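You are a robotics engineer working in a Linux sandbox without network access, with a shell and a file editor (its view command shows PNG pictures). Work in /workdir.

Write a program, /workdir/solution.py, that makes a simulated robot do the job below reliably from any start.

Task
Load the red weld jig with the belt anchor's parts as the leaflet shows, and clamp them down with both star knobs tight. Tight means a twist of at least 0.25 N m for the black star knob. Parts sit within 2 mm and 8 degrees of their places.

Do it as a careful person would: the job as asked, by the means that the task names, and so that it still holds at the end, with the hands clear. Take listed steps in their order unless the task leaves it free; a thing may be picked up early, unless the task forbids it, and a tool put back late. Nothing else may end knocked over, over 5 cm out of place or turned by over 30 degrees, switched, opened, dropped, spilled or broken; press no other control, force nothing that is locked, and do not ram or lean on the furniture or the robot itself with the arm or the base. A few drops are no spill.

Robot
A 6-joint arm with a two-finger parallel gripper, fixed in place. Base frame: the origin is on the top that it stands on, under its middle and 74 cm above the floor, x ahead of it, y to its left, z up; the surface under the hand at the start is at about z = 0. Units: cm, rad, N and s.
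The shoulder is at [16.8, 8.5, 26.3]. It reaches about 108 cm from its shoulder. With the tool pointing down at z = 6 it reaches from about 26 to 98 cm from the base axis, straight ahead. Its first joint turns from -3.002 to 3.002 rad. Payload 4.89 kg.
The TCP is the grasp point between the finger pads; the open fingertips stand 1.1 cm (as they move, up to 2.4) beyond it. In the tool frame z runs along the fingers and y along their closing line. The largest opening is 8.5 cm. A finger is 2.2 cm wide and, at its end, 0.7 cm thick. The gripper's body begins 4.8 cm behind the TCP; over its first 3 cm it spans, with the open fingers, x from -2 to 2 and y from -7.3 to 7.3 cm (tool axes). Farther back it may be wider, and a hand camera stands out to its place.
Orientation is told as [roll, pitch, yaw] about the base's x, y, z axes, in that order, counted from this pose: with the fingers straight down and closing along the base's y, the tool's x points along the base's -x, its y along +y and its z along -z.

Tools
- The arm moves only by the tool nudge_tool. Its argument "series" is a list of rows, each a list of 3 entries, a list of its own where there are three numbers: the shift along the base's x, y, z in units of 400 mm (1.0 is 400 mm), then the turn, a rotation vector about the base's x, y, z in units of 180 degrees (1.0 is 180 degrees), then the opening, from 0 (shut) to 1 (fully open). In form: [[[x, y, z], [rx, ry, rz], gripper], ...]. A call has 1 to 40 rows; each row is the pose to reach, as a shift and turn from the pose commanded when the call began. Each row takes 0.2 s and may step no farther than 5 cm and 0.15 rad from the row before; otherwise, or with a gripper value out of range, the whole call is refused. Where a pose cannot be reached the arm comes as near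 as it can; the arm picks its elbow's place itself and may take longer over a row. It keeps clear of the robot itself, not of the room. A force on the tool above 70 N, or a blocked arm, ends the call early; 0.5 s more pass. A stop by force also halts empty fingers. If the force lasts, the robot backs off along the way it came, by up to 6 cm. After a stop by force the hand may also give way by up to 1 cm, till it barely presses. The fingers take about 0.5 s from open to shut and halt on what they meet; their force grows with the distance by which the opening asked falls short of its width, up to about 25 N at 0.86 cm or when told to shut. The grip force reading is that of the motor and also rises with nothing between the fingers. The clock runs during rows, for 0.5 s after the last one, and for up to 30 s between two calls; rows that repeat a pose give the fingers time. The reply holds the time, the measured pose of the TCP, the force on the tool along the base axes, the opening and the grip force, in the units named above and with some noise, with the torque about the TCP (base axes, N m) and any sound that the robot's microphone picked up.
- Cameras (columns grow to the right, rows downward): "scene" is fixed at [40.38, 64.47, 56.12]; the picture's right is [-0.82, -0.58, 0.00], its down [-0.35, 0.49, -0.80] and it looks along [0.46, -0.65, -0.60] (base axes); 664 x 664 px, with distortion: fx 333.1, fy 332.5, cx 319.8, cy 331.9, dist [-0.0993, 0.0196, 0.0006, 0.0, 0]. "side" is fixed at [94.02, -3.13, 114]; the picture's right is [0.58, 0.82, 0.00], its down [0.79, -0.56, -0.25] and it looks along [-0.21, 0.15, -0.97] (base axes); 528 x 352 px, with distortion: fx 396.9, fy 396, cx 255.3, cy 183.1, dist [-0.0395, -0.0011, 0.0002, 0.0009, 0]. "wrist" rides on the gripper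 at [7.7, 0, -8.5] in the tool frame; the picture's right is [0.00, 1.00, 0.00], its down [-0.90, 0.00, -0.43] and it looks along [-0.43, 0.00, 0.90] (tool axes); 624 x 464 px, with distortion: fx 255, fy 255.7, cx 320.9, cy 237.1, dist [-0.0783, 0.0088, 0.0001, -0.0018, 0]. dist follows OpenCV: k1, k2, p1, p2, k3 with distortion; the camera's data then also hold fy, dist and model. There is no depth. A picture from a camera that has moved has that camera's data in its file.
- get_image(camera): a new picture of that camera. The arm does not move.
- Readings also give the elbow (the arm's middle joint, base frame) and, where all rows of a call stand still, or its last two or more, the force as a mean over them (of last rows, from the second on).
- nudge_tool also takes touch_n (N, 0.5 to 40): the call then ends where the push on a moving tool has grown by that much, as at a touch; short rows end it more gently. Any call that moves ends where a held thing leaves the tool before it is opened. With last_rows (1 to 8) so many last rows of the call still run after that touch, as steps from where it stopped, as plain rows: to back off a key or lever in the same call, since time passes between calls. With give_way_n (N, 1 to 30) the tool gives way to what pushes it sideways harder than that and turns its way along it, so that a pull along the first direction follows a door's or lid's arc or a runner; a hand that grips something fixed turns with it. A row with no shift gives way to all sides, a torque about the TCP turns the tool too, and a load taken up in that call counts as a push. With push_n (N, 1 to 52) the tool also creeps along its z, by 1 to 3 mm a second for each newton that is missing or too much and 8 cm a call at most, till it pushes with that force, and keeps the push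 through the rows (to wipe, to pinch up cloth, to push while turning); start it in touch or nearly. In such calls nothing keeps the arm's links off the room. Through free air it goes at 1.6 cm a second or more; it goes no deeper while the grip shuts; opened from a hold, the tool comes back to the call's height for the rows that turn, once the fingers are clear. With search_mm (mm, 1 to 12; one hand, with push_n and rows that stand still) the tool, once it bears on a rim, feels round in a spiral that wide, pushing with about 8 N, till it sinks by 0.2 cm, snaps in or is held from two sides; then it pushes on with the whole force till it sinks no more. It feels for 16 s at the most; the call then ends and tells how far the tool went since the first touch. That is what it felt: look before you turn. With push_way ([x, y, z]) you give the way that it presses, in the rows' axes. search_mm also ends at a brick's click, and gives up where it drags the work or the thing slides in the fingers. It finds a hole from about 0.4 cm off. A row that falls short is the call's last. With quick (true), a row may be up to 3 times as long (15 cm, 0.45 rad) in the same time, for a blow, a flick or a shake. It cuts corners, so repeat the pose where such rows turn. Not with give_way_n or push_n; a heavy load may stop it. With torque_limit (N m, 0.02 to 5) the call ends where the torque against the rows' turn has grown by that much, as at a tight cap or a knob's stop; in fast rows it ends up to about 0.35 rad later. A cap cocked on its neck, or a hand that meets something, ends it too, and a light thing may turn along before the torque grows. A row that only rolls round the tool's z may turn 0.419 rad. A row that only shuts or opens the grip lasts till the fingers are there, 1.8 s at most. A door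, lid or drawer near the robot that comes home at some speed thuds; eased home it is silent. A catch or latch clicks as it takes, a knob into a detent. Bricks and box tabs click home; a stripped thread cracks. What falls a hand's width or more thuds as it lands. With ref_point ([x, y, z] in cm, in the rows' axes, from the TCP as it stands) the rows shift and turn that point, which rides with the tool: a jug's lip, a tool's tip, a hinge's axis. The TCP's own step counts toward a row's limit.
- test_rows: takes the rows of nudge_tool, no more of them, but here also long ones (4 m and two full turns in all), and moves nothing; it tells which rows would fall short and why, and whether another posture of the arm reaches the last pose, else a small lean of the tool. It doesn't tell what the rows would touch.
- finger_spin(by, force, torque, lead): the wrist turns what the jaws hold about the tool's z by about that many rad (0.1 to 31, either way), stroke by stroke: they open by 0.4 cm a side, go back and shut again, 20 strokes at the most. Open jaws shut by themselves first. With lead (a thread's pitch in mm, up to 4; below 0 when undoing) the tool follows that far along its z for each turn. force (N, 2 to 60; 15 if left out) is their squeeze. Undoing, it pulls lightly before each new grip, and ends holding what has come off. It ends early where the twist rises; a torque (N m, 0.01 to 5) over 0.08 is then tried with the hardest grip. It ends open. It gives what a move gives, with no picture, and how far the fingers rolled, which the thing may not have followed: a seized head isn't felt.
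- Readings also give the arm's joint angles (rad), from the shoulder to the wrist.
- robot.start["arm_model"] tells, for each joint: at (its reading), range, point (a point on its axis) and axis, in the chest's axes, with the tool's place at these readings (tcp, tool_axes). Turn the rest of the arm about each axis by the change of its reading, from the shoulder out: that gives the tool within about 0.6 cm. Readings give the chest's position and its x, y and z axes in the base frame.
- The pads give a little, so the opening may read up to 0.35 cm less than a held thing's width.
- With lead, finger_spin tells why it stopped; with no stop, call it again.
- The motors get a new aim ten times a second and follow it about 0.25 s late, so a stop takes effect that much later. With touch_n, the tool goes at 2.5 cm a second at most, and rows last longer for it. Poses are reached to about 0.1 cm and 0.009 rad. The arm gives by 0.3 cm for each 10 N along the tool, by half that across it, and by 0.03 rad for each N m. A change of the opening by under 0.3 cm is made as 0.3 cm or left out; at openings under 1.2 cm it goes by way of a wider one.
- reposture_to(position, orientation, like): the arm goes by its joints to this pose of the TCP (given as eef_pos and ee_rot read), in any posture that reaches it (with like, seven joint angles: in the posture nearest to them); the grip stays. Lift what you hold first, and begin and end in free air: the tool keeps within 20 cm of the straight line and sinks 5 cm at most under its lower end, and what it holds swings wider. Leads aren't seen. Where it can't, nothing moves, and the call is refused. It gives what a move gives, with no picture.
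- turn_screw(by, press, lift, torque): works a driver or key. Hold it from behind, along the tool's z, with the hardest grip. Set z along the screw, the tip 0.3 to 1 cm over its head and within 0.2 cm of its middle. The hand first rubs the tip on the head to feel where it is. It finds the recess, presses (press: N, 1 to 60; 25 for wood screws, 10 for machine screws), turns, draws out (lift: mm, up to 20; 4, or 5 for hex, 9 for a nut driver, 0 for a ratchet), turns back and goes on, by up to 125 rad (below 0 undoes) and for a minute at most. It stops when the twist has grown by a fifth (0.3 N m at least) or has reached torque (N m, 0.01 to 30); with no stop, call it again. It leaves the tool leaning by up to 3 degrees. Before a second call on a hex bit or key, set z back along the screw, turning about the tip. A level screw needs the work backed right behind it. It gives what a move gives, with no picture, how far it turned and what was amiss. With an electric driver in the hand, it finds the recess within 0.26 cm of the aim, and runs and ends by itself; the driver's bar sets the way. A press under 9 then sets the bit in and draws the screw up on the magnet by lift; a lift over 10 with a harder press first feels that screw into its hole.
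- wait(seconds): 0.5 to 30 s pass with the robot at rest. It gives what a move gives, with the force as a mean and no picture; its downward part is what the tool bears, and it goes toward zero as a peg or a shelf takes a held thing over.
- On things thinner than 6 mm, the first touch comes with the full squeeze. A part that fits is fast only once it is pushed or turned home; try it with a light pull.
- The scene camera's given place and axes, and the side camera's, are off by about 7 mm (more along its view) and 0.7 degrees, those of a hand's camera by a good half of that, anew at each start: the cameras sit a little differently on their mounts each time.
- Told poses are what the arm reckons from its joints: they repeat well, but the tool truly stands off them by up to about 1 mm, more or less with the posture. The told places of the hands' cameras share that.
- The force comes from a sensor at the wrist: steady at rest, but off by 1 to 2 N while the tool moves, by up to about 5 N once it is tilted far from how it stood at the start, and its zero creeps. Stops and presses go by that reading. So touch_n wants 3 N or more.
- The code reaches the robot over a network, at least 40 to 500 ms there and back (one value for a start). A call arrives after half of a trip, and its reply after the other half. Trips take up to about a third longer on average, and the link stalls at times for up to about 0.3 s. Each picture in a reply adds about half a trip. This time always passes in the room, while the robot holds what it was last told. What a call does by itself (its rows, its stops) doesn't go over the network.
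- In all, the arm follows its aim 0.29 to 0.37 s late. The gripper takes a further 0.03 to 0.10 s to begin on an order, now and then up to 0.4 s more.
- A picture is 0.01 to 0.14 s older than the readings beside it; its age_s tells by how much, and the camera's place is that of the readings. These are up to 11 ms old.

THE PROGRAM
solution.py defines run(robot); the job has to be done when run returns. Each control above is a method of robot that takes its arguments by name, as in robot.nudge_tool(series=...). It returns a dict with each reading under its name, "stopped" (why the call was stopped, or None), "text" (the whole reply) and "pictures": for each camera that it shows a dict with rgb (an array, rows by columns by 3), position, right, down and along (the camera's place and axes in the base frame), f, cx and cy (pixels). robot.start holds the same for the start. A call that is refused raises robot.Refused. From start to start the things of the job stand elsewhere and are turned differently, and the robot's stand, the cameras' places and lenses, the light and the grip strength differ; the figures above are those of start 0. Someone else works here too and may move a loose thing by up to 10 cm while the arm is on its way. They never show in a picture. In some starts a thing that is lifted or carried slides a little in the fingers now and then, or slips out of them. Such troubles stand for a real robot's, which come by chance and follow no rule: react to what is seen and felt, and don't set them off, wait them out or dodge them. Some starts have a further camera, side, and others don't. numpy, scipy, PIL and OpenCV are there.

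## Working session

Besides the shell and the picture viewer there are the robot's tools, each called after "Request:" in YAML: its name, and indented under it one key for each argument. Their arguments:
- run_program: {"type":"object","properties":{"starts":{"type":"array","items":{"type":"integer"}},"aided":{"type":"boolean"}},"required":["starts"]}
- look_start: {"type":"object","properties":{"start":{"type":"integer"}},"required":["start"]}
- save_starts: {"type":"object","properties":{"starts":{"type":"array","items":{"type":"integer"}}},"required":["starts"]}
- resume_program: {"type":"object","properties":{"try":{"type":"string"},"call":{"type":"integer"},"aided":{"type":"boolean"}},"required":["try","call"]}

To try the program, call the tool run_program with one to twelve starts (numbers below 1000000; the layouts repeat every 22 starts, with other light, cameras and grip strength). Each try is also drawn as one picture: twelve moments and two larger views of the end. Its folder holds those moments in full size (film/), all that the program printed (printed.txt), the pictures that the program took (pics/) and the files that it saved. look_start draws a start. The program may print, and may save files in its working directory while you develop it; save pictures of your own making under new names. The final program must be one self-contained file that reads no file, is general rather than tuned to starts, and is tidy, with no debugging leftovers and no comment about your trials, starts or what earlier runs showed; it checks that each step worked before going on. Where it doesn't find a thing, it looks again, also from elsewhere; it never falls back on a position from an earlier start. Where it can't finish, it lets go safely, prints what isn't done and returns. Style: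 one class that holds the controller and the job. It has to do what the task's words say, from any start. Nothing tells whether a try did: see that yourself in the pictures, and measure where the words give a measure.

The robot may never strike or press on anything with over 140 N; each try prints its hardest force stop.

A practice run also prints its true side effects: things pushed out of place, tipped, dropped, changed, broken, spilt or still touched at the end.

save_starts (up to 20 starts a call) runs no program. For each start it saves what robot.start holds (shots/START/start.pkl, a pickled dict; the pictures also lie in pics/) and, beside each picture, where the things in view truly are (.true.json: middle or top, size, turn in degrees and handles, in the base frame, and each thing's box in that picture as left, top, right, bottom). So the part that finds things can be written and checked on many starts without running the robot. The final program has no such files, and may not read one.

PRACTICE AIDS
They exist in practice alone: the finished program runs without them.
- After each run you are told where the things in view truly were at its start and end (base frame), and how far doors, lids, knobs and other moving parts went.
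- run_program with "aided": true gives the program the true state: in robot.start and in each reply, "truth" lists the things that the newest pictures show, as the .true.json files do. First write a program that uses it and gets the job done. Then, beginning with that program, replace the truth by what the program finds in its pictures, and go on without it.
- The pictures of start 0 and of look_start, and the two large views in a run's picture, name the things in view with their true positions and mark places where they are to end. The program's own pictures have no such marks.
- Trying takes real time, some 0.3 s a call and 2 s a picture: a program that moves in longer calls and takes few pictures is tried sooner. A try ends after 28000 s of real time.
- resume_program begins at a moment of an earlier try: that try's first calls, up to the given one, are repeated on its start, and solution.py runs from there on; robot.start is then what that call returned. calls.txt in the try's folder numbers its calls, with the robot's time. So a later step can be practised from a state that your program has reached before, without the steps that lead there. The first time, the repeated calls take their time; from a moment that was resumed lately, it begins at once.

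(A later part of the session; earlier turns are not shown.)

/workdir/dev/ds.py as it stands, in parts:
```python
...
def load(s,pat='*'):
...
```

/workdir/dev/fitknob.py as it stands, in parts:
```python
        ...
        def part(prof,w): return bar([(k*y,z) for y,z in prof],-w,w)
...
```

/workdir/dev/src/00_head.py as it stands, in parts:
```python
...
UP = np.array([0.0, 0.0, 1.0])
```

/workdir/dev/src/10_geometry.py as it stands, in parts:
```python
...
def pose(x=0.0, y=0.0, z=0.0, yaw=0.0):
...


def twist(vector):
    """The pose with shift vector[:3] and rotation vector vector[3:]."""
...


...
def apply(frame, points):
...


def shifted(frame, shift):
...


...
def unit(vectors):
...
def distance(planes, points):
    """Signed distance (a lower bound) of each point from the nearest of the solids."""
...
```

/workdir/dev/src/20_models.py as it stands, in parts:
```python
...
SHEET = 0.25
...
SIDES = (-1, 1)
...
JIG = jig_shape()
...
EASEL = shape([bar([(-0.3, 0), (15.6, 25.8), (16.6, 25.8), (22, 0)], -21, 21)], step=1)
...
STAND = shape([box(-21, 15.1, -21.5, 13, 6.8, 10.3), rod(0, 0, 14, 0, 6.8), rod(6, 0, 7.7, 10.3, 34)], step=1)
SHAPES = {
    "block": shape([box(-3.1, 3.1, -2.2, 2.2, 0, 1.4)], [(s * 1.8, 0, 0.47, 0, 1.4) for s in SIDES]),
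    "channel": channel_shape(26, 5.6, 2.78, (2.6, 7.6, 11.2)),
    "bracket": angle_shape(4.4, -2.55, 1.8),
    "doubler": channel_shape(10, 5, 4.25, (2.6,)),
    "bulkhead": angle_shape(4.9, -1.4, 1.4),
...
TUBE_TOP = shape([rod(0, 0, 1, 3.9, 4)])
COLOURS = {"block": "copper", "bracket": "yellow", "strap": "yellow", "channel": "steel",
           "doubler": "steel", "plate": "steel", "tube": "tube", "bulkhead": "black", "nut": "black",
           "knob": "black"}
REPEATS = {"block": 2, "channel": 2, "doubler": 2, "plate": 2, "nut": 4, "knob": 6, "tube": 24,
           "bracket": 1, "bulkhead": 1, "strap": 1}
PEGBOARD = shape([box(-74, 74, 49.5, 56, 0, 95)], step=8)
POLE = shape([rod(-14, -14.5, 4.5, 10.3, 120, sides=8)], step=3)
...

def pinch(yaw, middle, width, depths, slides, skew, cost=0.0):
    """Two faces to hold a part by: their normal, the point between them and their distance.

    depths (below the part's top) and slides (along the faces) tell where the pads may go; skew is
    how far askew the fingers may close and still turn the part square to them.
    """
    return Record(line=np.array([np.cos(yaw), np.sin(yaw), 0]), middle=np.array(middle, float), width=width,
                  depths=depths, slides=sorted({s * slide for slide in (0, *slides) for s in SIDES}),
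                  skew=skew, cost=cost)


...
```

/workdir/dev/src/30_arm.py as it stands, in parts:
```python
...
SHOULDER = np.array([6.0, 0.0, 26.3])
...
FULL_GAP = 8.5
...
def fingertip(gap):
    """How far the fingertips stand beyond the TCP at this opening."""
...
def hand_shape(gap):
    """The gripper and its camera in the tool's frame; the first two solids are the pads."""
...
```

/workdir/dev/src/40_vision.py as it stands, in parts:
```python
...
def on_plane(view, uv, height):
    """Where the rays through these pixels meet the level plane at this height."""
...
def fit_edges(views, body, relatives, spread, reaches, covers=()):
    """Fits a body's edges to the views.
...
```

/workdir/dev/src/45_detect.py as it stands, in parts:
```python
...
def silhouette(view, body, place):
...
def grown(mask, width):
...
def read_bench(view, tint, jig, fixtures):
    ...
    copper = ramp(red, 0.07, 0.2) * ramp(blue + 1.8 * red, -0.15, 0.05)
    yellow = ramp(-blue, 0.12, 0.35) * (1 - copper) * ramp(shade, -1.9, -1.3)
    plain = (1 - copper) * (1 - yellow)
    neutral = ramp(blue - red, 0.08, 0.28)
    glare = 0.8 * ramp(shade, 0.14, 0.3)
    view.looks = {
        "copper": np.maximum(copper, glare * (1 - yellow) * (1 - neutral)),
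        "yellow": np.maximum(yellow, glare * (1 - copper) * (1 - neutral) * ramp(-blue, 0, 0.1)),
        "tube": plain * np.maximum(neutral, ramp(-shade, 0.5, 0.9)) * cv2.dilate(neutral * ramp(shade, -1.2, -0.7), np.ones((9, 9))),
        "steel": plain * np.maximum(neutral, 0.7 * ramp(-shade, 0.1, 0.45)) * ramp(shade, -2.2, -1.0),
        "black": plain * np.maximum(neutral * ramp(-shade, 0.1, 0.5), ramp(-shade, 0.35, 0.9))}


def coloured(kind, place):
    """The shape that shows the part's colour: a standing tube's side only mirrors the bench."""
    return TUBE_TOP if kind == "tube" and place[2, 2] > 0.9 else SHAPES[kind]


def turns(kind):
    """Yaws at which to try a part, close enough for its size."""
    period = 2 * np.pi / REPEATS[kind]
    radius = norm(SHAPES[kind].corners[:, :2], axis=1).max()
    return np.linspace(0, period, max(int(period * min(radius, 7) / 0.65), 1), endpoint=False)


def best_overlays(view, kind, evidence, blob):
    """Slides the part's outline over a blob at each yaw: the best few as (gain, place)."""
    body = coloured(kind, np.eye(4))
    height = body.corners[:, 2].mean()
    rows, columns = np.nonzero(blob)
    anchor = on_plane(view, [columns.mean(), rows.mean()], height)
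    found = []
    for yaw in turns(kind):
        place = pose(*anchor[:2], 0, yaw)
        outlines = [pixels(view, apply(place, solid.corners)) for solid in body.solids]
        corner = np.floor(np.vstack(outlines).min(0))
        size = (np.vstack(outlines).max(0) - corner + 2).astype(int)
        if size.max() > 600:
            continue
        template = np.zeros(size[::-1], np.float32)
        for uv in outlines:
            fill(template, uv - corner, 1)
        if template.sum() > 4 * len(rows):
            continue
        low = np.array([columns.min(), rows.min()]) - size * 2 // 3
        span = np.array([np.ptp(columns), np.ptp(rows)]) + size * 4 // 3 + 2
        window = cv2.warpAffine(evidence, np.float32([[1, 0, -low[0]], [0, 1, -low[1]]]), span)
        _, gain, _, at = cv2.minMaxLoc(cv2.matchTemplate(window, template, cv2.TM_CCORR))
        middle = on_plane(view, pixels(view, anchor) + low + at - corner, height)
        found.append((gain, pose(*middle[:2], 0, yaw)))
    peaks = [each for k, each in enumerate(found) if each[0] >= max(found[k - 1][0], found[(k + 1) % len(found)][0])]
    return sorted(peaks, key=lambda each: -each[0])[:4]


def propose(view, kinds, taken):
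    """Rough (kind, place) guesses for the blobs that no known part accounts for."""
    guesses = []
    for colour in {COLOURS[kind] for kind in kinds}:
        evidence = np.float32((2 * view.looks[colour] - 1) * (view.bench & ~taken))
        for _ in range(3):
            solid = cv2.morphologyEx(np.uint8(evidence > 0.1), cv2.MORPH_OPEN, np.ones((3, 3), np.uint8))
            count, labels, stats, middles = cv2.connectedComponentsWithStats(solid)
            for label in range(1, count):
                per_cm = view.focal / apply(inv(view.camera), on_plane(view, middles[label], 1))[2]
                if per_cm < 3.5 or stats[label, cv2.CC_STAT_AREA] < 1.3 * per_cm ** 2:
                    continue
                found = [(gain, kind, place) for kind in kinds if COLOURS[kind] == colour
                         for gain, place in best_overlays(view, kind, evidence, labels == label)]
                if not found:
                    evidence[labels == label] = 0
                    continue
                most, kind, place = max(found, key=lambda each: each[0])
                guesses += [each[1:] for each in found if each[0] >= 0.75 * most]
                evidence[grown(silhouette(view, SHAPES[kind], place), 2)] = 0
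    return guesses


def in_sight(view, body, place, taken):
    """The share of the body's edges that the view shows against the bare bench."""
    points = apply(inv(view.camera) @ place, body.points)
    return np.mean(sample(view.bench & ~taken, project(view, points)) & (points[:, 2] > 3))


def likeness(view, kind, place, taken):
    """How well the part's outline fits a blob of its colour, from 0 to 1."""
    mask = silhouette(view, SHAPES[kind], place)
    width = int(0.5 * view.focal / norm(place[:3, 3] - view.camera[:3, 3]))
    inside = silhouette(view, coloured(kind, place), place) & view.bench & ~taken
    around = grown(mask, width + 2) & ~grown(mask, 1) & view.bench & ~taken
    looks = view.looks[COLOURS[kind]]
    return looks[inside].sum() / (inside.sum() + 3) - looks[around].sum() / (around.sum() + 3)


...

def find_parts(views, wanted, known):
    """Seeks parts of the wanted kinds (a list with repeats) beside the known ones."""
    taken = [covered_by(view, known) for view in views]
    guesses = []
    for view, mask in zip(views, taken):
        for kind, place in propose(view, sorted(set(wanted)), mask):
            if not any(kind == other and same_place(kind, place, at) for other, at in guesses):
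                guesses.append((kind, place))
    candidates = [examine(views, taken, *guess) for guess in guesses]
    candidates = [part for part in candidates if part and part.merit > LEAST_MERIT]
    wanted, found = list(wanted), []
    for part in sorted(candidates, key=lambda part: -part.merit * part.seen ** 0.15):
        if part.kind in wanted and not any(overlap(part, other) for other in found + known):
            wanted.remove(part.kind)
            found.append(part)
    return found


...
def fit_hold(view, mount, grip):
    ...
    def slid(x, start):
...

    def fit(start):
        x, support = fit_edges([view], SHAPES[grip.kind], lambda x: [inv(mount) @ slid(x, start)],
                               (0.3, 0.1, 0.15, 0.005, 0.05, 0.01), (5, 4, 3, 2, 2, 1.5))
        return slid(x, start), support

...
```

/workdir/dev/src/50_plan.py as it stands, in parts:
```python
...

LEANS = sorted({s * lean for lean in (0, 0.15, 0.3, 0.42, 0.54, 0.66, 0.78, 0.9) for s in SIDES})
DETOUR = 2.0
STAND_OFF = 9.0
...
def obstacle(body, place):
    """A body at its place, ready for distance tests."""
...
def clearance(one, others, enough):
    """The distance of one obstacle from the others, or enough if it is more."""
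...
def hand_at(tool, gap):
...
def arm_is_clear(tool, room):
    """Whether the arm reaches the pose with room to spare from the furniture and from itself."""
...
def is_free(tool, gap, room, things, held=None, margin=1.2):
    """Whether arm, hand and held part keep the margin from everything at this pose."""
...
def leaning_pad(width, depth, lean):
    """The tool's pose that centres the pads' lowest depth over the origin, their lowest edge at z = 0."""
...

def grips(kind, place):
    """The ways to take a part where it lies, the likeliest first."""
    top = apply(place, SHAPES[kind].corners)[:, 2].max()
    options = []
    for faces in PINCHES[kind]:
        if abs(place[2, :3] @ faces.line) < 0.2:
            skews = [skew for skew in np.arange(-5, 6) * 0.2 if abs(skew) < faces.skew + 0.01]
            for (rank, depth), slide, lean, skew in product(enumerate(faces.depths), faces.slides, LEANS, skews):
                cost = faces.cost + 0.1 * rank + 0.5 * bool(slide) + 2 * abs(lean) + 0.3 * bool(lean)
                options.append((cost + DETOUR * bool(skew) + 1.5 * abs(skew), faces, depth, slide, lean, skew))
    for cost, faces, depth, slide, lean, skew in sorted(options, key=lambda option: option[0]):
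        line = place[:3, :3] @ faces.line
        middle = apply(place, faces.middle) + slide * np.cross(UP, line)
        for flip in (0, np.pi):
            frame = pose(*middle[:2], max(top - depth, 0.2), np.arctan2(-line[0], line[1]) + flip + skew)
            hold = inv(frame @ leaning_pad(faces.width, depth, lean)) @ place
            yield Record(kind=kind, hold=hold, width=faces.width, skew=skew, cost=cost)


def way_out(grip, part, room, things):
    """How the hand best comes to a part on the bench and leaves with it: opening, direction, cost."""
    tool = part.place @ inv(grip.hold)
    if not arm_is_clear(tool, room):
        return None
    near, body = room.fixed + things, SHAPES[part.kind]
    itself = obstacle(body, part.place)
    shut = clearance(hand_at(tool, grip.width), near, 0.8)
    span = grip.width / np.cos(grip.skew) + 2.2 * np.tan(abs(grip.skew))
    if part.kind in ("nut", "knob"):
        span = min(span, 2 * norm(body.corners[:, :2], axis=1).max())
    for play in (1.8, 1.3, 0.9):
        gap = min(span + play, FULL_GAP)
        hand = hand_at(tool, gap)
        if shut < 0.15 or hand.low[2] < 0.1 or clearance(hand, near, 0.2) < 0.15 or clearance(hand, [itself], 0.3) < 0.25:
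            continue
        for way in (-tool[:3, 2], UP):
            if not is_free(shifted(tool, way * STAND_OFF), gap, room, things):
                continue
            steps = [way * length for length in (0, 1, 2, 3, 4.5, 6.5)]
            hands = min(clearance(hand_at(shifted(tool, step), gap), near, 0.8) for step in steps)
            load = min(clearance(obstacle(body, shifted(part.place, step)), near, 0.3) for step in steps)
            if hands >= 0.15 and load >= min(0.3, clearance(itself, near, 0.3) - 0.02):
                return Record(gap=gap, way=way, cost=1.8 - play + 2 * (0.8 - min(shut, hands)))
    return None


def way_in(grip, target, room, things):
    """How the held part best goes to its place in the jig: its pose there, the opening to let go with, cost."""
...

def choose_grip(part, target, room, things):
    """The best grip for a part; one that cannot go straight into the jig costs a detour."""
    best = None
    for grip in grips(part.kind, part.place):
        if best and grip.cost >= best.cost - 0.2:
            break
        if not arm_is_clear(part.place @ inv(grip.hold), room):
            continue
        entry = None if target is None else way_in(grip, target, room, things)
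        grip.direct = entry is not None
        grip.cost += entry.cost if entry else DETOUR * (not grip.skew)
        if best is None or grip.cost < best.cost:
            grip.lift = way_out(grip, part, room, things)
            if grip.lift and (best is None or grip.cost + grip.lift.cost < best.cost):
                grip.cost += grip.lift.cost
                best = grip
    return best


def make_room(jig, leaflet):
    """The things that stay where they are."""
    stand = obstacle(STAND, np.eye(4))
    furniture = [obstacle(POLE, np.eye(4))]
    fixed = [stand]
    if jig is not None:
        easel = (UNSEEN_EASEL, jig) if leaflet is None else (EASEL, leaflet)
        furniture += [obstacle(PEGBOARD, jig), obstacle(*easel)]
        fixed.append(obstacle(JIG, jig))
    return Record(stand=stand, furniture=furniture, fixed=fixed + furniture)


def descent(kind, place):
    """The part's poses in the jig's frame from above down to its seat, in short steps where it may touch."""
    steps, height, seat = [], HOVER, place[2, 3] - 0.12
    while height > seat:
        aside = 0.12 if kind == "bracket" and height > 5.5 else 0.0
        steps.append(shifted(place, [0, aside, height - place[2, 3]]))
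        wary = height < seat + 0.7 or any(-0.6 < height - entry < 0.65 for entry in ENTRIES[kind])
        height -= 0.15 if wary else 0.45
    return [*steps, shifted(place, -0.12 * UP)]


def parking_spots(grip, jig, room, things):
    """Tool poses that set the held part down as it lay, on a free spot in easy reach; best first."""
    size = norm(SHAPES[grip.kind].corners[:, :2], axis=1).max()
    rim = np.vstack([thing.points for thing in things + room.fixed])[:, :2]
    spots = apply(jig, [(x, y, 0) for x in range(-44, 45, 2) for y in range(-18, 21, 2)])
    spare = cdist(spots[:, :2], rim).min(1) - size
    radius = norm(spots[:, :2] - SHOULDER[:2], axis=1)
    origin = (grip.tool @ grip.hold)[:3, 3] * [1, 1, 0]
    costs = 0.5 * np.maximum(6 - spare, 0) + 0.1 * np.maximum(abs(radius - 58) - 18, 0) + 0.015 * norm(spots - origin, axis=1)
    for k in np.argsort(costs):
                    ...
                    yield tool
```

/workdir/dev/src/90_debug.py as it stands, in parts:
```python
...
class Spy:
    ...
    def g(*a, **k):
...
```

View /workdir/v/a.png

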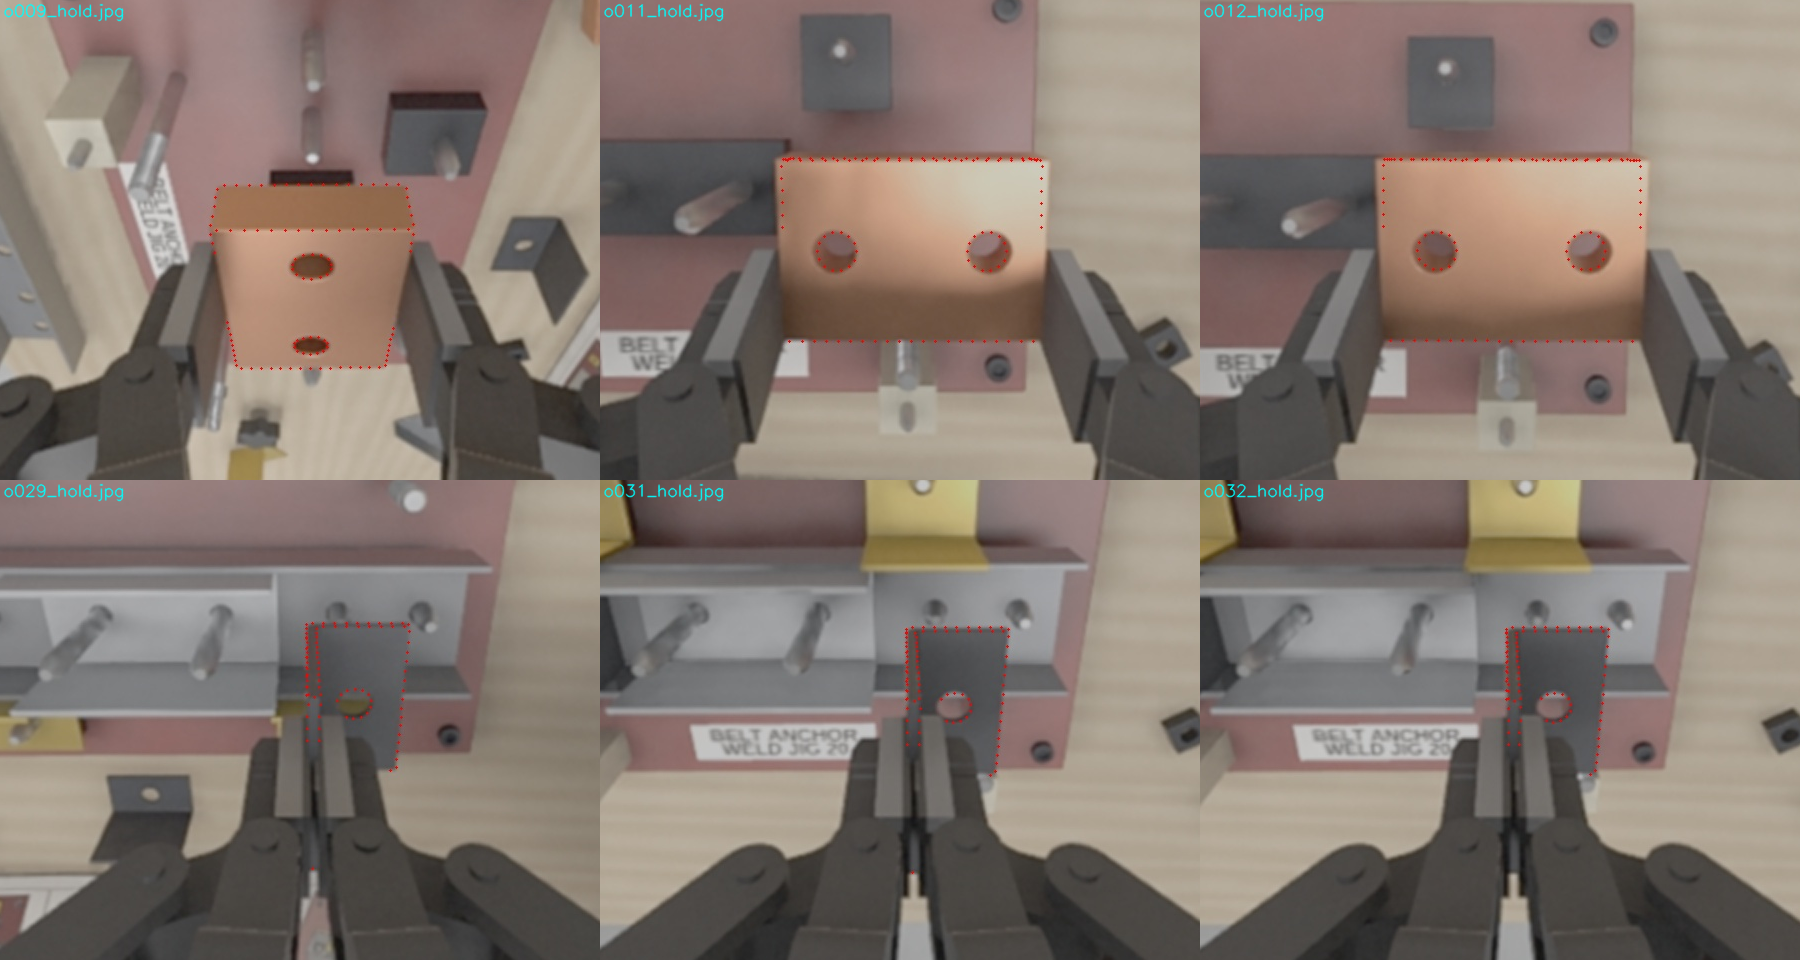

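```bash
cd /workdir/dev; python3 - <<'E'
import re
p='src/20_models.py'; s=open(p).read()
s=re.sub(r'UNSEEN_EASEL = .*\n','',s)
a=s.index('def pinch(')
s=s[:a]+'''def pinch(line, middle, width, depths=(2.2,), slides=(), skew=0.0, cost=0.0):
    """Two faces to hold a part by: their normal, the point between them and their distance.

    depths (below the part's top) and slides (along the faces) tell where the pads may go; skew is
    how far askew the fingers may close and still turn the part square to them.
    """
    return Record(line=np.array(line, float), middle=np.array(middle, float), width=width, depths=depths,
                  slides=(0, *slides), skew=skew, cost=cost)


def heading(yaw):
    return np.array([np.cos(yaw), np.sin(yaw), 0])


def channel_pinches(width, height, depths, slides):
    walls = [pinch(Y, (0, s * (width - SHEET) / 2, height / 2), SHEET, (min(height - 0.5, 2.2),), slides, 1.0, 1.0)
             for s in SIDES]
    return [pinch(Y, (0, 0, height / 2), width, depths, slides, 0.6), *walls, pinch(Z, (0, 0, height / 2), height)]


def angle_pinches(width, back, front, depths):
    return [pinch(Y, (0, back + SHEET / 2, 2), SHEET, depths, (1.3,), 1.0),
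            pinch(Z, (0, (back + front) / 2, SHEET / 2), SHEET),
            pinch(X, (0, back + 0.3, 0.3), width, (1.5, 3.0), cost=3.0)]


X, Y, Z = np.eye(3)
PINCHES = {
    "block": [pinch(Y, (0, 0, 0.7), 4.4, (1.15,), (1,), 0.6), pinch(X, (0, 0, 0.7), 6.2, (1.15,), (1,), 0.6, 0.2)],
    "channel": channel_pinches(5.6, 2.78, (2.0, 1.0), ()),
    "bracket": angle_pinches(4.4, -2.55, 1.8, (1.0, 2.2)),
    "doubler": channel_pinches(5.0, 4.25, (1.4, 2.5), (2,)),
    "bulkhead": angle_pinches(4.9, -1.4, 1.4, (2.0, 1.2)),
    "tube": [pinch(heading(k * np.pi / 12), (0, 0, 2), 2.0, (1.9,)) for k in range(12)],
    "nut": [pinch(line, (0, 0, 0.45), 1.86, (0.7,), (0.5,), 0.8) for line in (X, Y)],
    "plate": channel_pinches(5.0, 1.45, (1.15,), (2,)),
    "strap": [pinch(X, (0, -0.4, 0.7), 2.2, (1.1,), (1.5,), 1.0), pinch(Y, (0, 0.05, 0.5), 7.1, (1.2,), (), 0.2, 1.5)],
    "knob": [*[pinch(heading((k + 0.5) * np.pi / 3), (0, 0, 1.9), 3.7, (1.5,), (), 0.6) for k in range(3)],
             *[pinch(heading(k * np.pi / 3), (0, 0, 1.9), 4.06, (1.5,), cost=4.0) for k in range(3)]],
}
# How a toppled part can lie: its own direction that points down, and the turns it takes to right it.
TOPPLES = {
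    "block": [(X, 1), (Y, 1)],
    "tube": [(X, 1)],
    "nut": [(X, 1)],
    "strap": [(X, 1), (-X, 1), (-Y, 1), (Z, 2)],
    "bracket": [(X, 1), (-X, 1), (-Y, 2), (unit(3.75 * Y + 4.1 * Z), 3)],
    "bulkhead": [(X, 1), (-X, 1), (-Y, 2), (unit(3.75 * Y + 2.55 * Z), 3)],
    "knob": [(unit(1.3 * Y - 0.95 * Z), 1), (Y, 1), (Z, 2)],
    **{kind: [(X, 1), (Y, 2), (Z, 2)] for kind in ("channel", "doubler", "plate")},
}
REVERSIBLE = ("block", "tube", "nut")


def grounded(kind, place):
    """The part's pose, turned as given, with its middle over the origin and its lowest point at z = 0."""
    corners = apply(place, SHAPES[kind].corners)
    return shifted(place, -np.array([*(corners.min(0) + corners.max(0))[:2] / 2, corners[:, 2].min()]))


def lying(kind, down):
    """The pose in which the part rests with this direction of its own pointing down."""
    axis = np.cross(down, -UP) if abs(down[2]) < 0.99 else X
    return grounded(kind, twist([0, 0, 0, *unit(axis) * np.arccos(-down[2])]))


def rests(kind):
    """Every way the part can lie, as (its direction that points down, turns from upright)."""
    yaws = np.arange(REPEATS[kind]) * 2 * np.pi / REPEATS[kind]
    return [(-Z, 0), *[(Z, 0)] * (kind in REVERSIBLE),
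            *[(apply(pose(yaw=yaw), down), count) for down, count in TOPPLES[kind] for yaw in yaws]]


def turns_to_right(kind, place):
    return max(rests(kind), key=lambda rest: -rest[0] @ place[2, :3])[1]
'''
open(p,'w').write(s)

p='src/45_detect.py'; s=open(p).read()
a=s.index('def turns(kind)'); b=s.index('    rows, columns = np.nonzero(blob)')
s=s[:a]+'''def best_overlays(view, kind, rest, evidence, blob):
    """Slides the part's outline over a blob at each yaw: the best few as (gain, place)."""
    body = coloured(kind, rest)
    corners = apply(rest, body.corners)
    height = corners[:, 2].mean()
    period = 2 * np.pi / (REPEATS[kind] if rest[2, 2] > 0.9 else 1)
    count = int(period * min(norm(corners[:, :2], axis=1).max(), 7) / 0.65) or 1
'''+s[b:]
s=s.replace('''    for yaw in turns(kind):
        place = pose(*anchor[:2], 0, yaw)
''','''    for yaw in np.arange(count) * period / count:
        place = pose(*anchor[:2], 0, yaw) @ rest
''').replace('found.append((gain, pose(*middle[:2], 0, yaw)))','found.append((gain, pose(*middle[:2], 0, yaw) @ rest))')
a=s.index('def propose'); b=s.index('def in_sight')
s=s[:a]+'''def propose(view, kinds, taken, toppled):
    """Rough (kind, place) guesses for the blobs that no known part accounts for."""
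    tries = [(kind, rest) for kind in kinds
             for rest in [np.eye(4), *[lying(kind, down) for down, _ in TOPPLES[kind] if toppled]]]
    guesses = []
    for colour in sorted({coloured(*each).colour for each in tries}):
        evidence = np.float32((2 * view.looks[colour] - 1) * (view.bench & ~taken))
        for _ in range(3):
            solid = cv2.morphologyEx(np.uint8(evidence > 0.1), cv2.MORPH_OPEN, np.ones((3, 3), np.uint8))
            count, labels, stats, middles = cv2.connectedComponentsWithStats(solid)
            for label in range(1, count):
                per_cm = view.focal / apply(inv(view.camera), on_plane(view, middles[label], 1))[2]
                if per_cm < 3.5 or stats[label, cv2.CC_STAT_AREA] < 1.3 * per_cm ** 2:
                    continue
                found = [(gain, kind, place) for kind, rest in tries if coloured(kind, rest).colour == colour
                         for gain, place in best_overlays(view, kind, rest, evidence, labels == label)]
                if not found:
                    evidence[labels == label] = 0
                    continue
                most, kind, place = max(found, key=lambda each: each[0])
                guesses += [each[1:] for each in found if each[0] >= 0.75 * most]
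                evidence[grown(silhouette(view, SHAPES[kind], place), 2)] = 0
    return guesses


'''+s[b:]
s=s.replace('looks = view.looks[COLOURS[kind]]','looks = view.looks[coloured(kind, place).colour]')
s=s.replace('''    """The shape that shows the part's colour: a standing tube's side only mirrors the bench."""
    return TUBE_TOP if kind == "tube" and place[2, 2] > 0.9 else SHAPES[kind]''','''    """The part's colour and the shape that shows it: a standing tube's side only mirrors the bench."""
    if kind == "tube" and place[2, 2] > 0.9:
        return Record(colour="ring", body=TUBE_TOP)
    return Record(colour=COLOURS[kind], body=SHAPES[kind])''')
s=s.replace('body = coloured(kind, rest)\n','body = coloured(kind, rest).body\n').replace('silhouette(view, coloured(kind, place), place)','silhouette(view, coloured(kind, place).body, place)').replace('"tube": plain','"ring": plain')
s=s.replace('def find_parts(views, wanted, known):','def find_parts(views, wanted, known, toppled=False):').replace('sorted(set(wanted)), mask)','sorted(set(wanted)), mask, toppled)')
a=s.index('    def fit(start):')
s=s[:a]+'''    def fit(start, reaches, spread):
        x, support = fit_edges([view], SHAPES[grip.kind], lambda x: [inv(mount) @ slid(x, start)], spread, reaches)
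        return slid(x, start), support

    kept = fit(grip.hold, (3, 2, 2, 1.5), (0.05, 0.05, 0.02, 0.002, 0.004, 0.004))
    slides = [(0, 0, 0)] + [(x, z, pitch) for x in (-0.35, 0.35) for z in (0, 0.4) for pitch in (-0.15, 0, 0.15)]
    if kept[1] < 0.6:
        slides += [(x, z, pitch) for x in (-0.8, 0, 0.8) for z in (0, 0.8) for pitch in (-0.4, -0.2, 0, 0.2, 0.4)]
    moved = max((fit(slid([x, 0, z, 0, pitch, 0], grip.hold), (6, 4, 3, 2, 2, 1.5), (0.3, 0.06, 0.3, 0.005, 0.1, 0.02))
                 for x, z, pitch in slides), key=lambda each: each[1])
    return moved if moved[1] > kept[1] + 0.08 else kept
'''
open(p,'w').write(s)
p='src/20_models.py'; s=open(p).read(); s=s.replace('"tube": "tube"','"tube": "steel"'); open(p,'w').write(s)

p='src/50_plan.py'; s=open(p).read()
a=s.index('def grips('); b=s.index('def way_out')
s=s[:a]+'''def grips(kind, place):
    """The ways to take a part where it lies, the likeliest first."""
    top = apply(place, SHAPES[kind].corners)[:, 2].max()
    upright = place[2, 2] > 0.9
    options = []
    for faces in PINCHES[kind]:
        if abs(place[2, :3] @ faces.line) > 0.1:
            continue
        depths = faces.depths if upright else sorted({min(depth, top - 0.2) for depth in (0.8, 1.1, 1.5, 2.2)})[::-1]
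        slides = {s * slide for slide in (faces.slides if upright else (0, 0.4, 0.8, 1.3, 2, 3)) for s in SIDES}
        skews = [skew for skew in np.arange(-5, 6) * 0.2 if abs(skew) < faces.skew * upright + 0.01]
        for (rank, depth), slide, lean, skew in product(enumerate(depths), sorted(slides), LEANS, skews):
            cost = faces.cost + 0.1 * rank + 0.3 * bool(slide) + 0.2 * abs(slide) + 2 * abs(lean) + 0.3 * bool(lean)
            options.append((cost + DETOUR * bool(skew) + 1.5 * abs(skew), faces, depth, slide, lean, skew))
    for cost, faces, depth, slide, lean, skew in sorted(options, key=lambda option: option[0]):
        line = place[:3, :3] @ faces.line
        middle = apply(place, faces.middle) + slide * np.cross(UP, line)
        for flip in (0, np.pi):
            frame = pose(*middle[:2], max(top - depth, 0.2), np.arctan2(-line[0], line[1]) + flip + skew)
            hold = inv(frame @ leaning_pad(faces.width, depth, lean)) @ place
            yield Record(kind=kind, hold=hold, width=faces.width, skew=skew, cost=cost)


def contact_area(grip):
    """How much of the less covered pad lies on the part."""
    x, back = np.meshgrid(np.linspace(-1.05, 1.05, 15), np.linspace(0.07, 3, 21))
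    pads = [np.column_stack([x.ravel(), np.full(x.size, s * (grip.width / 2 - 0.1)), fingertip(grip.width) - back.ravel()])
            for s in SIDES]
    return 0.022 * min((distance(SHAPES[grip.kind].planes, apply(inv(grip.hold), pad)) < 0).sum() for pad in pads)


def way_down(grip, place):
    """How the tool stands as it sets the part down at the origin, if toppled then nearer to upright."""
    left = turns_to_right(grip.kind, place)
    if left == 0:
        return Record(tool=grounded(grip.kind, place) @ inv(grip.hold), cost=0.0)
    down, line, best = -place[2, :3], grip.hold[1, :3], None
    for goal, count in rests(grip.kind):
        angle = np.arccos(np.clip(goal @ down, -1, 1))
        if count < left and abs(goal @ line) < 0.1 and angle < 2.45:
            turned = place @ twist([0, 0, 0, *unit(np.cross(goal, down)) * min(angle, 1.7)])
            tool = grounded(grip.kind, turned) @ inv(grip.hold)
            corners = apply(tool, hand_shape(round(grip.width, 1)).corners)
            fall = max(0.15 - corners[:, 2].min(), 0.7 - corners[32:, 2].min(), 0)
            cost = 3 * count + 6 * fall + 2 * np.arccos(np.clip(-tool[2, 2], -1, 1))
            if fall < 1.2 and -tool[2, 2] > 0.35 and (best is None or cost < best.cost):
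                best = Record(tool=shifted(tool, UP * fall), cost=cost)
    area = contact_area(grip) if best else 0
    return Record(tool=best.tool, cost=best.cost + 1.5 / area) if area > 0.25 else None


'''+s[b:]
a=s.index('def choose_grip'); b=s.index('def descent')
s=s[:a]+'''def choose_grip(part, target, room, things):
    """The best grip for a part; one that cannot go straight into the jig costs a detour."""
    best = None
    for grip in grips(part.kind, part.place):
        if best and grip.cost >= best.cost - 0.2:
            break
        grip.down = way_down(grip, part.place)
        if grip.down is None or not arm_is_clear(part.place @ inv(grip.hold), room):
            continue
        entry = way_in(grip, target, room, things) if target is not None and part.place[2, 2] > 0.9 else None
        grip.direct = entry is not None
        grip.cost += entry.cost if entry else DETOUR * (not grip.skew) + grip.down.cost
        if best is None or grip.cost < best.cost:
            grip.lift = way_out(grip, part, room, things)
            if grip.lift and (best is None or grip.cost + grip.lift.cost < best.cost):
                grip.cost += grip.lift.cost
                best = grip
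    return best


def make_room(jig=None, leaflet=None):
    """The things that stay where they are, as far as they are known."""
    stand, furniture = obstacle(STAND, np.eye(4)), [obstacle(POLE, np.eye(4))]
    furniture += [obstacle(body, place) for body, place in ((PEGBOARD, jig), (EASEL, leaflet)) if place is not None]
    return Record(stand=stand, furniture=furniture,
                  fixed=[stand, *furniture] + ([] if jig is None else [obstacle(JIG, jig)]))


'''+s[b:]
a=s.index('def parking_spots')
s=s[:a]+'''def parking_spots(grip, origin, jig, room, things):
    """Tool poses that set the held part down on a free spot in easy reach, the best first."""
    size = norm(grounded(grip.kind, grip.down.tool @ grip.hold)[:2, :3] @ SHAPES[grip.kind].corners.T, axis=0).max()
    rim = np.vstack([thing.points[::3] for thing in things + room.fixed])[:, :2]
    spots = apply(jig, [(x, y, 0) for x in range(-46, 47, 2) for y in range(-16, 21, 2)])
    spare = cdist(spots[:, :2], rim).min(1) - size
    radius = norm(spots[:, :2] - SHOULDER[:2], axis=1)
    costs = (0.5 * np.maximum(6 - spare, 0) + 0.1 * np.maximum(abs(radius - 58) - 18, 0)
             + 0.02 * norm((spots - origin)[:, :2], axis=1))
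    gap = min(grip.lift.gap + 1, FULL_GAP)
    for k in np.argsort(costs):
        if spare[k] > 1.0 and 32 < radius[k] < 86:
            for turn in (0, 0.5, -0.5, 1.0, -1.0, 1.6, -1.6, 2.3, -2.3, 3.1):
                tool = pose(*spots[k], turn) @ grip.down.tool
                if (arm_is_clear(tool, room) and is_free(shifted(tool, UP * STAND_OFF), FULL_GAP, room, things)
                        and clearance(obstacle(SHAPES[grip.kind], tool @ grip.hold), room.fixed, 1.0) >= 1.0
                        and all(clearance(hand_at(shifted(tool, UP * rise), gap), room.fixed + things, 1.0) >= 1.0
                                for rise in (0, 3, 6))):
                    yield tool
'''
s=s.replace('0.66, 0.78, 0.9)','0.66, 0.78, 0.9, 1.02)')
open(p,'w').write(s)
E
cat > top1.py <<'E'
from ds import *
import time
w=pickle.load(open('worlds/2.pkl','rb')); room=make_room(w['jig'],w['leaflet'])
for k in SHAPES:
    for down,n in TOPPLES[k]:
        o=[]; t=time.time()
        for yaw in (0.3,2.0):
            p=Record(kind=k,place=w['jig']@pose(-28,-6,0,yaw)@lying(k,down)); g=choose_grip(p,None,room,[])
            if g is None: o.append('NONE'); continue
            a=p.place@inv(g.hold); d=g.down.tool; e=d@g.hold; sp=next(parking_spots(g,p.place[:3,3],w['jig'],room,[]),None)
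            o.append('w%.1f lean %.0f/%.0f area %.1f fall %.2f ->%d%s'%(g.width,57.3*np.arccos(-a[2,2]),57.3*np.arccos(-d[2,2]),contact_area(g),apply(e,SHAPES[k].corners)[:,2].min(),turns_to_right(k,e),'' if sp is not None else ' NOSPOT'))
        print(k,down.round(1),n,' | '.join(o),'%.0fs'%(time.time()-t))
E
python3 top1.py
```

```text
block [1. 0. 0.] 1 w4.4 lean 45/45 area 1.1 fall -0.00 ->0 | w4.4 lean 58/32 area 1.4 fall 0.00 ->0 2s
block [0. 1. 0.] 1 w6.2 lean 58/32 area 1.4 fall 0.00 ->0 | w6.2 lean 52/38 area 1.3 fall 0.00 ->0 1s
channel [1. 0. 0.] 1 w5.6 lean 24/66 area 4.0 fall 0.00 ->0 NOSPOT | NONE 4s
channel [0. 1. 0.] 2 w2.8 lean 38/52 area 0.7 fall 0.00 ->1 | w2.8 lean 45/45 area 1.0 fall 0.00 ->1 2s
channel [0. 0. 1.] 2 w5.6 lean 24/66 area 4.3 fall 0.00 ->1 | w5.6 lean 52/38 area 4.8 fall 0.00 ->1 6s
bracket [1. 0. 0.] 1 w0.2 lean 24/66 area 4.3 fall 0.00 ->0 NOSPOT | w0.2 lean 24/66 area 4.3 fall -0.00 ->0 NOSPOT 2s
bracket [-1. -0. -0.] 1 NONE | w0.2 lean 24/66 area 4.3 fall -0.00 ->0 NOSPOT 2s
bracket [-0. -1. -0.] 2 w0.2 lean 45/45 area 4.6 fall 0.00 ->1 | w0.2 lean 58/32 area 5.0 fall 0.00 ->1 2s
bracket [0.  0.7 0.7] 3 w4.4 lean 31/66 area 0.8 fall 0.00 ->0 NOSPOT | w4.4 lean 31/66 area 0.8 fall 0.00 ->2 NOSPOT 2s
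doubler [1. 0. 0.] 1 w5.0 lean 58/32 area 5.0 fall -0.00 ->0 | w5.0 lean 24/66 area 4.3 fall -0.00 ->0 NOSPOT 4s
doubler [0. 1. 0.] 2 w4.2 lean 45/45 area 1.0 fall 0.00 ->1 | w4.2 lean 45/45 area 1.0 fall 0.00 ->1 2s
doubler [0. 0. 1.] 2 w5.0 lean 38/52 area 4.4 fall 0.00 ->1 | w5.0 lean 58/32 area 5.0 fall 0.00 ->1 6s
bulkhead [1. 0. 0.] 1 w0.2 lean 24/66 area 4.3 fall -0.00 ->0 NOSPOT | w0.2 lean 24/66 area 4.3 fall -0.00 ->0 NOSPOT 2s
bulkhead [-1. -0. -0.] 1 NONE | w0.2 lean 24/66 area 4.3 fall -0.00 ->0 NOSPOT 2s
bulkhead [-0. -1. -0.] 2 w0.2 lean 38/52 area 4.4 fall 0.00 ->1 | w0.2 lean 52/38 area 4.8 fall 0.00 ->1 2s
bulkhead [0.  0.8 0.6] 3 w4.9 lean 38/60 area 0.8 fall 0.00 ->0 NOSPOT | NONE 1s
tube [1. 0. 0.] 1 w2.0 lean 24/66 area 1.7 fall 0.00 ->0 NOSPOT | w2.0 lean 24/66 area 1.7 fall -0.00 ->0 NOSPOT 3s
nut [1. 0. 0.] 1 w1.9 lean 24/66 area 0.9 fall 0.31 ->0 NOSPOT | w1.9 lean 24/66 area 0.9 fall 0.31 ->0 NOSPOT 2s
plate [1. 0. 0.] 1 w5.0 lean 58/32 area 1.4 fall -0.00 ->0 | w5.0 lean 24/66 area 1.9 fall 0.11 ->0 NOSPOT 3s
plate [0. 1. 0.] 2 w1.4 lean 45/45 area 1.0 fall 0.00 ->1 | w1.4 lean 45/45 area 1.0 fall 0.00 ->1 2s
plate [0. 0. 1.] 2 w5.0 lean 24/66 area 2.0 fall 0.00 ->1 | w5.0 lean 24/66 area 2.0 fall 0.00 ->1 4s
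strap [1. 0. 0.] 1 w7.1 lean 24/66 area 0.7 fall 0.30 ->0 NOSPOT | w7.1 lean 24/66 area 0.7 fall 0.30 ->0 NOSPOT 1s
strap [-1. -0. -0.] 1 NONE | w7.1 lean 24/66 area 0.7 fall 0.30 ->0 NOSPOT 1s
strap [-0. -1. -0.] 1 w2.2 lean 24/66 area 1.1 fall 0.14 ->0 NOSPOT | w2.2 lean 24/66 area 1.1 fall 0.14 ->0 NOSPOT 1s
strap [0. 0. 1.] 2 w2.2 lean 24/66 area 1.8 fall 0.00 ->1 NOSPOT | w2.2 lean 24/66 area 1.8 fall 0.00 ->1 NOSPOT 2s
knob [ 0.   0.8 -0.6] 1 w4.1 lean 0/54 area 0.6 fall -0.00 ->0 | w4.1 lean 0/54 area 0.6 fall -0.00 ->0 2s
knob [0. 1. 0.] 1 w4.1 lean 24/66 area 0.4 fall 0.00 ->0 NOSPOT | NONE 2s
knob [0. 0. 1.] 2 w4.1 lean 38/52 area 0.4 fall 0.00 ->1 | w4.1 lean 45/45 area 0.4 fall 0.00 ->1 11s
```

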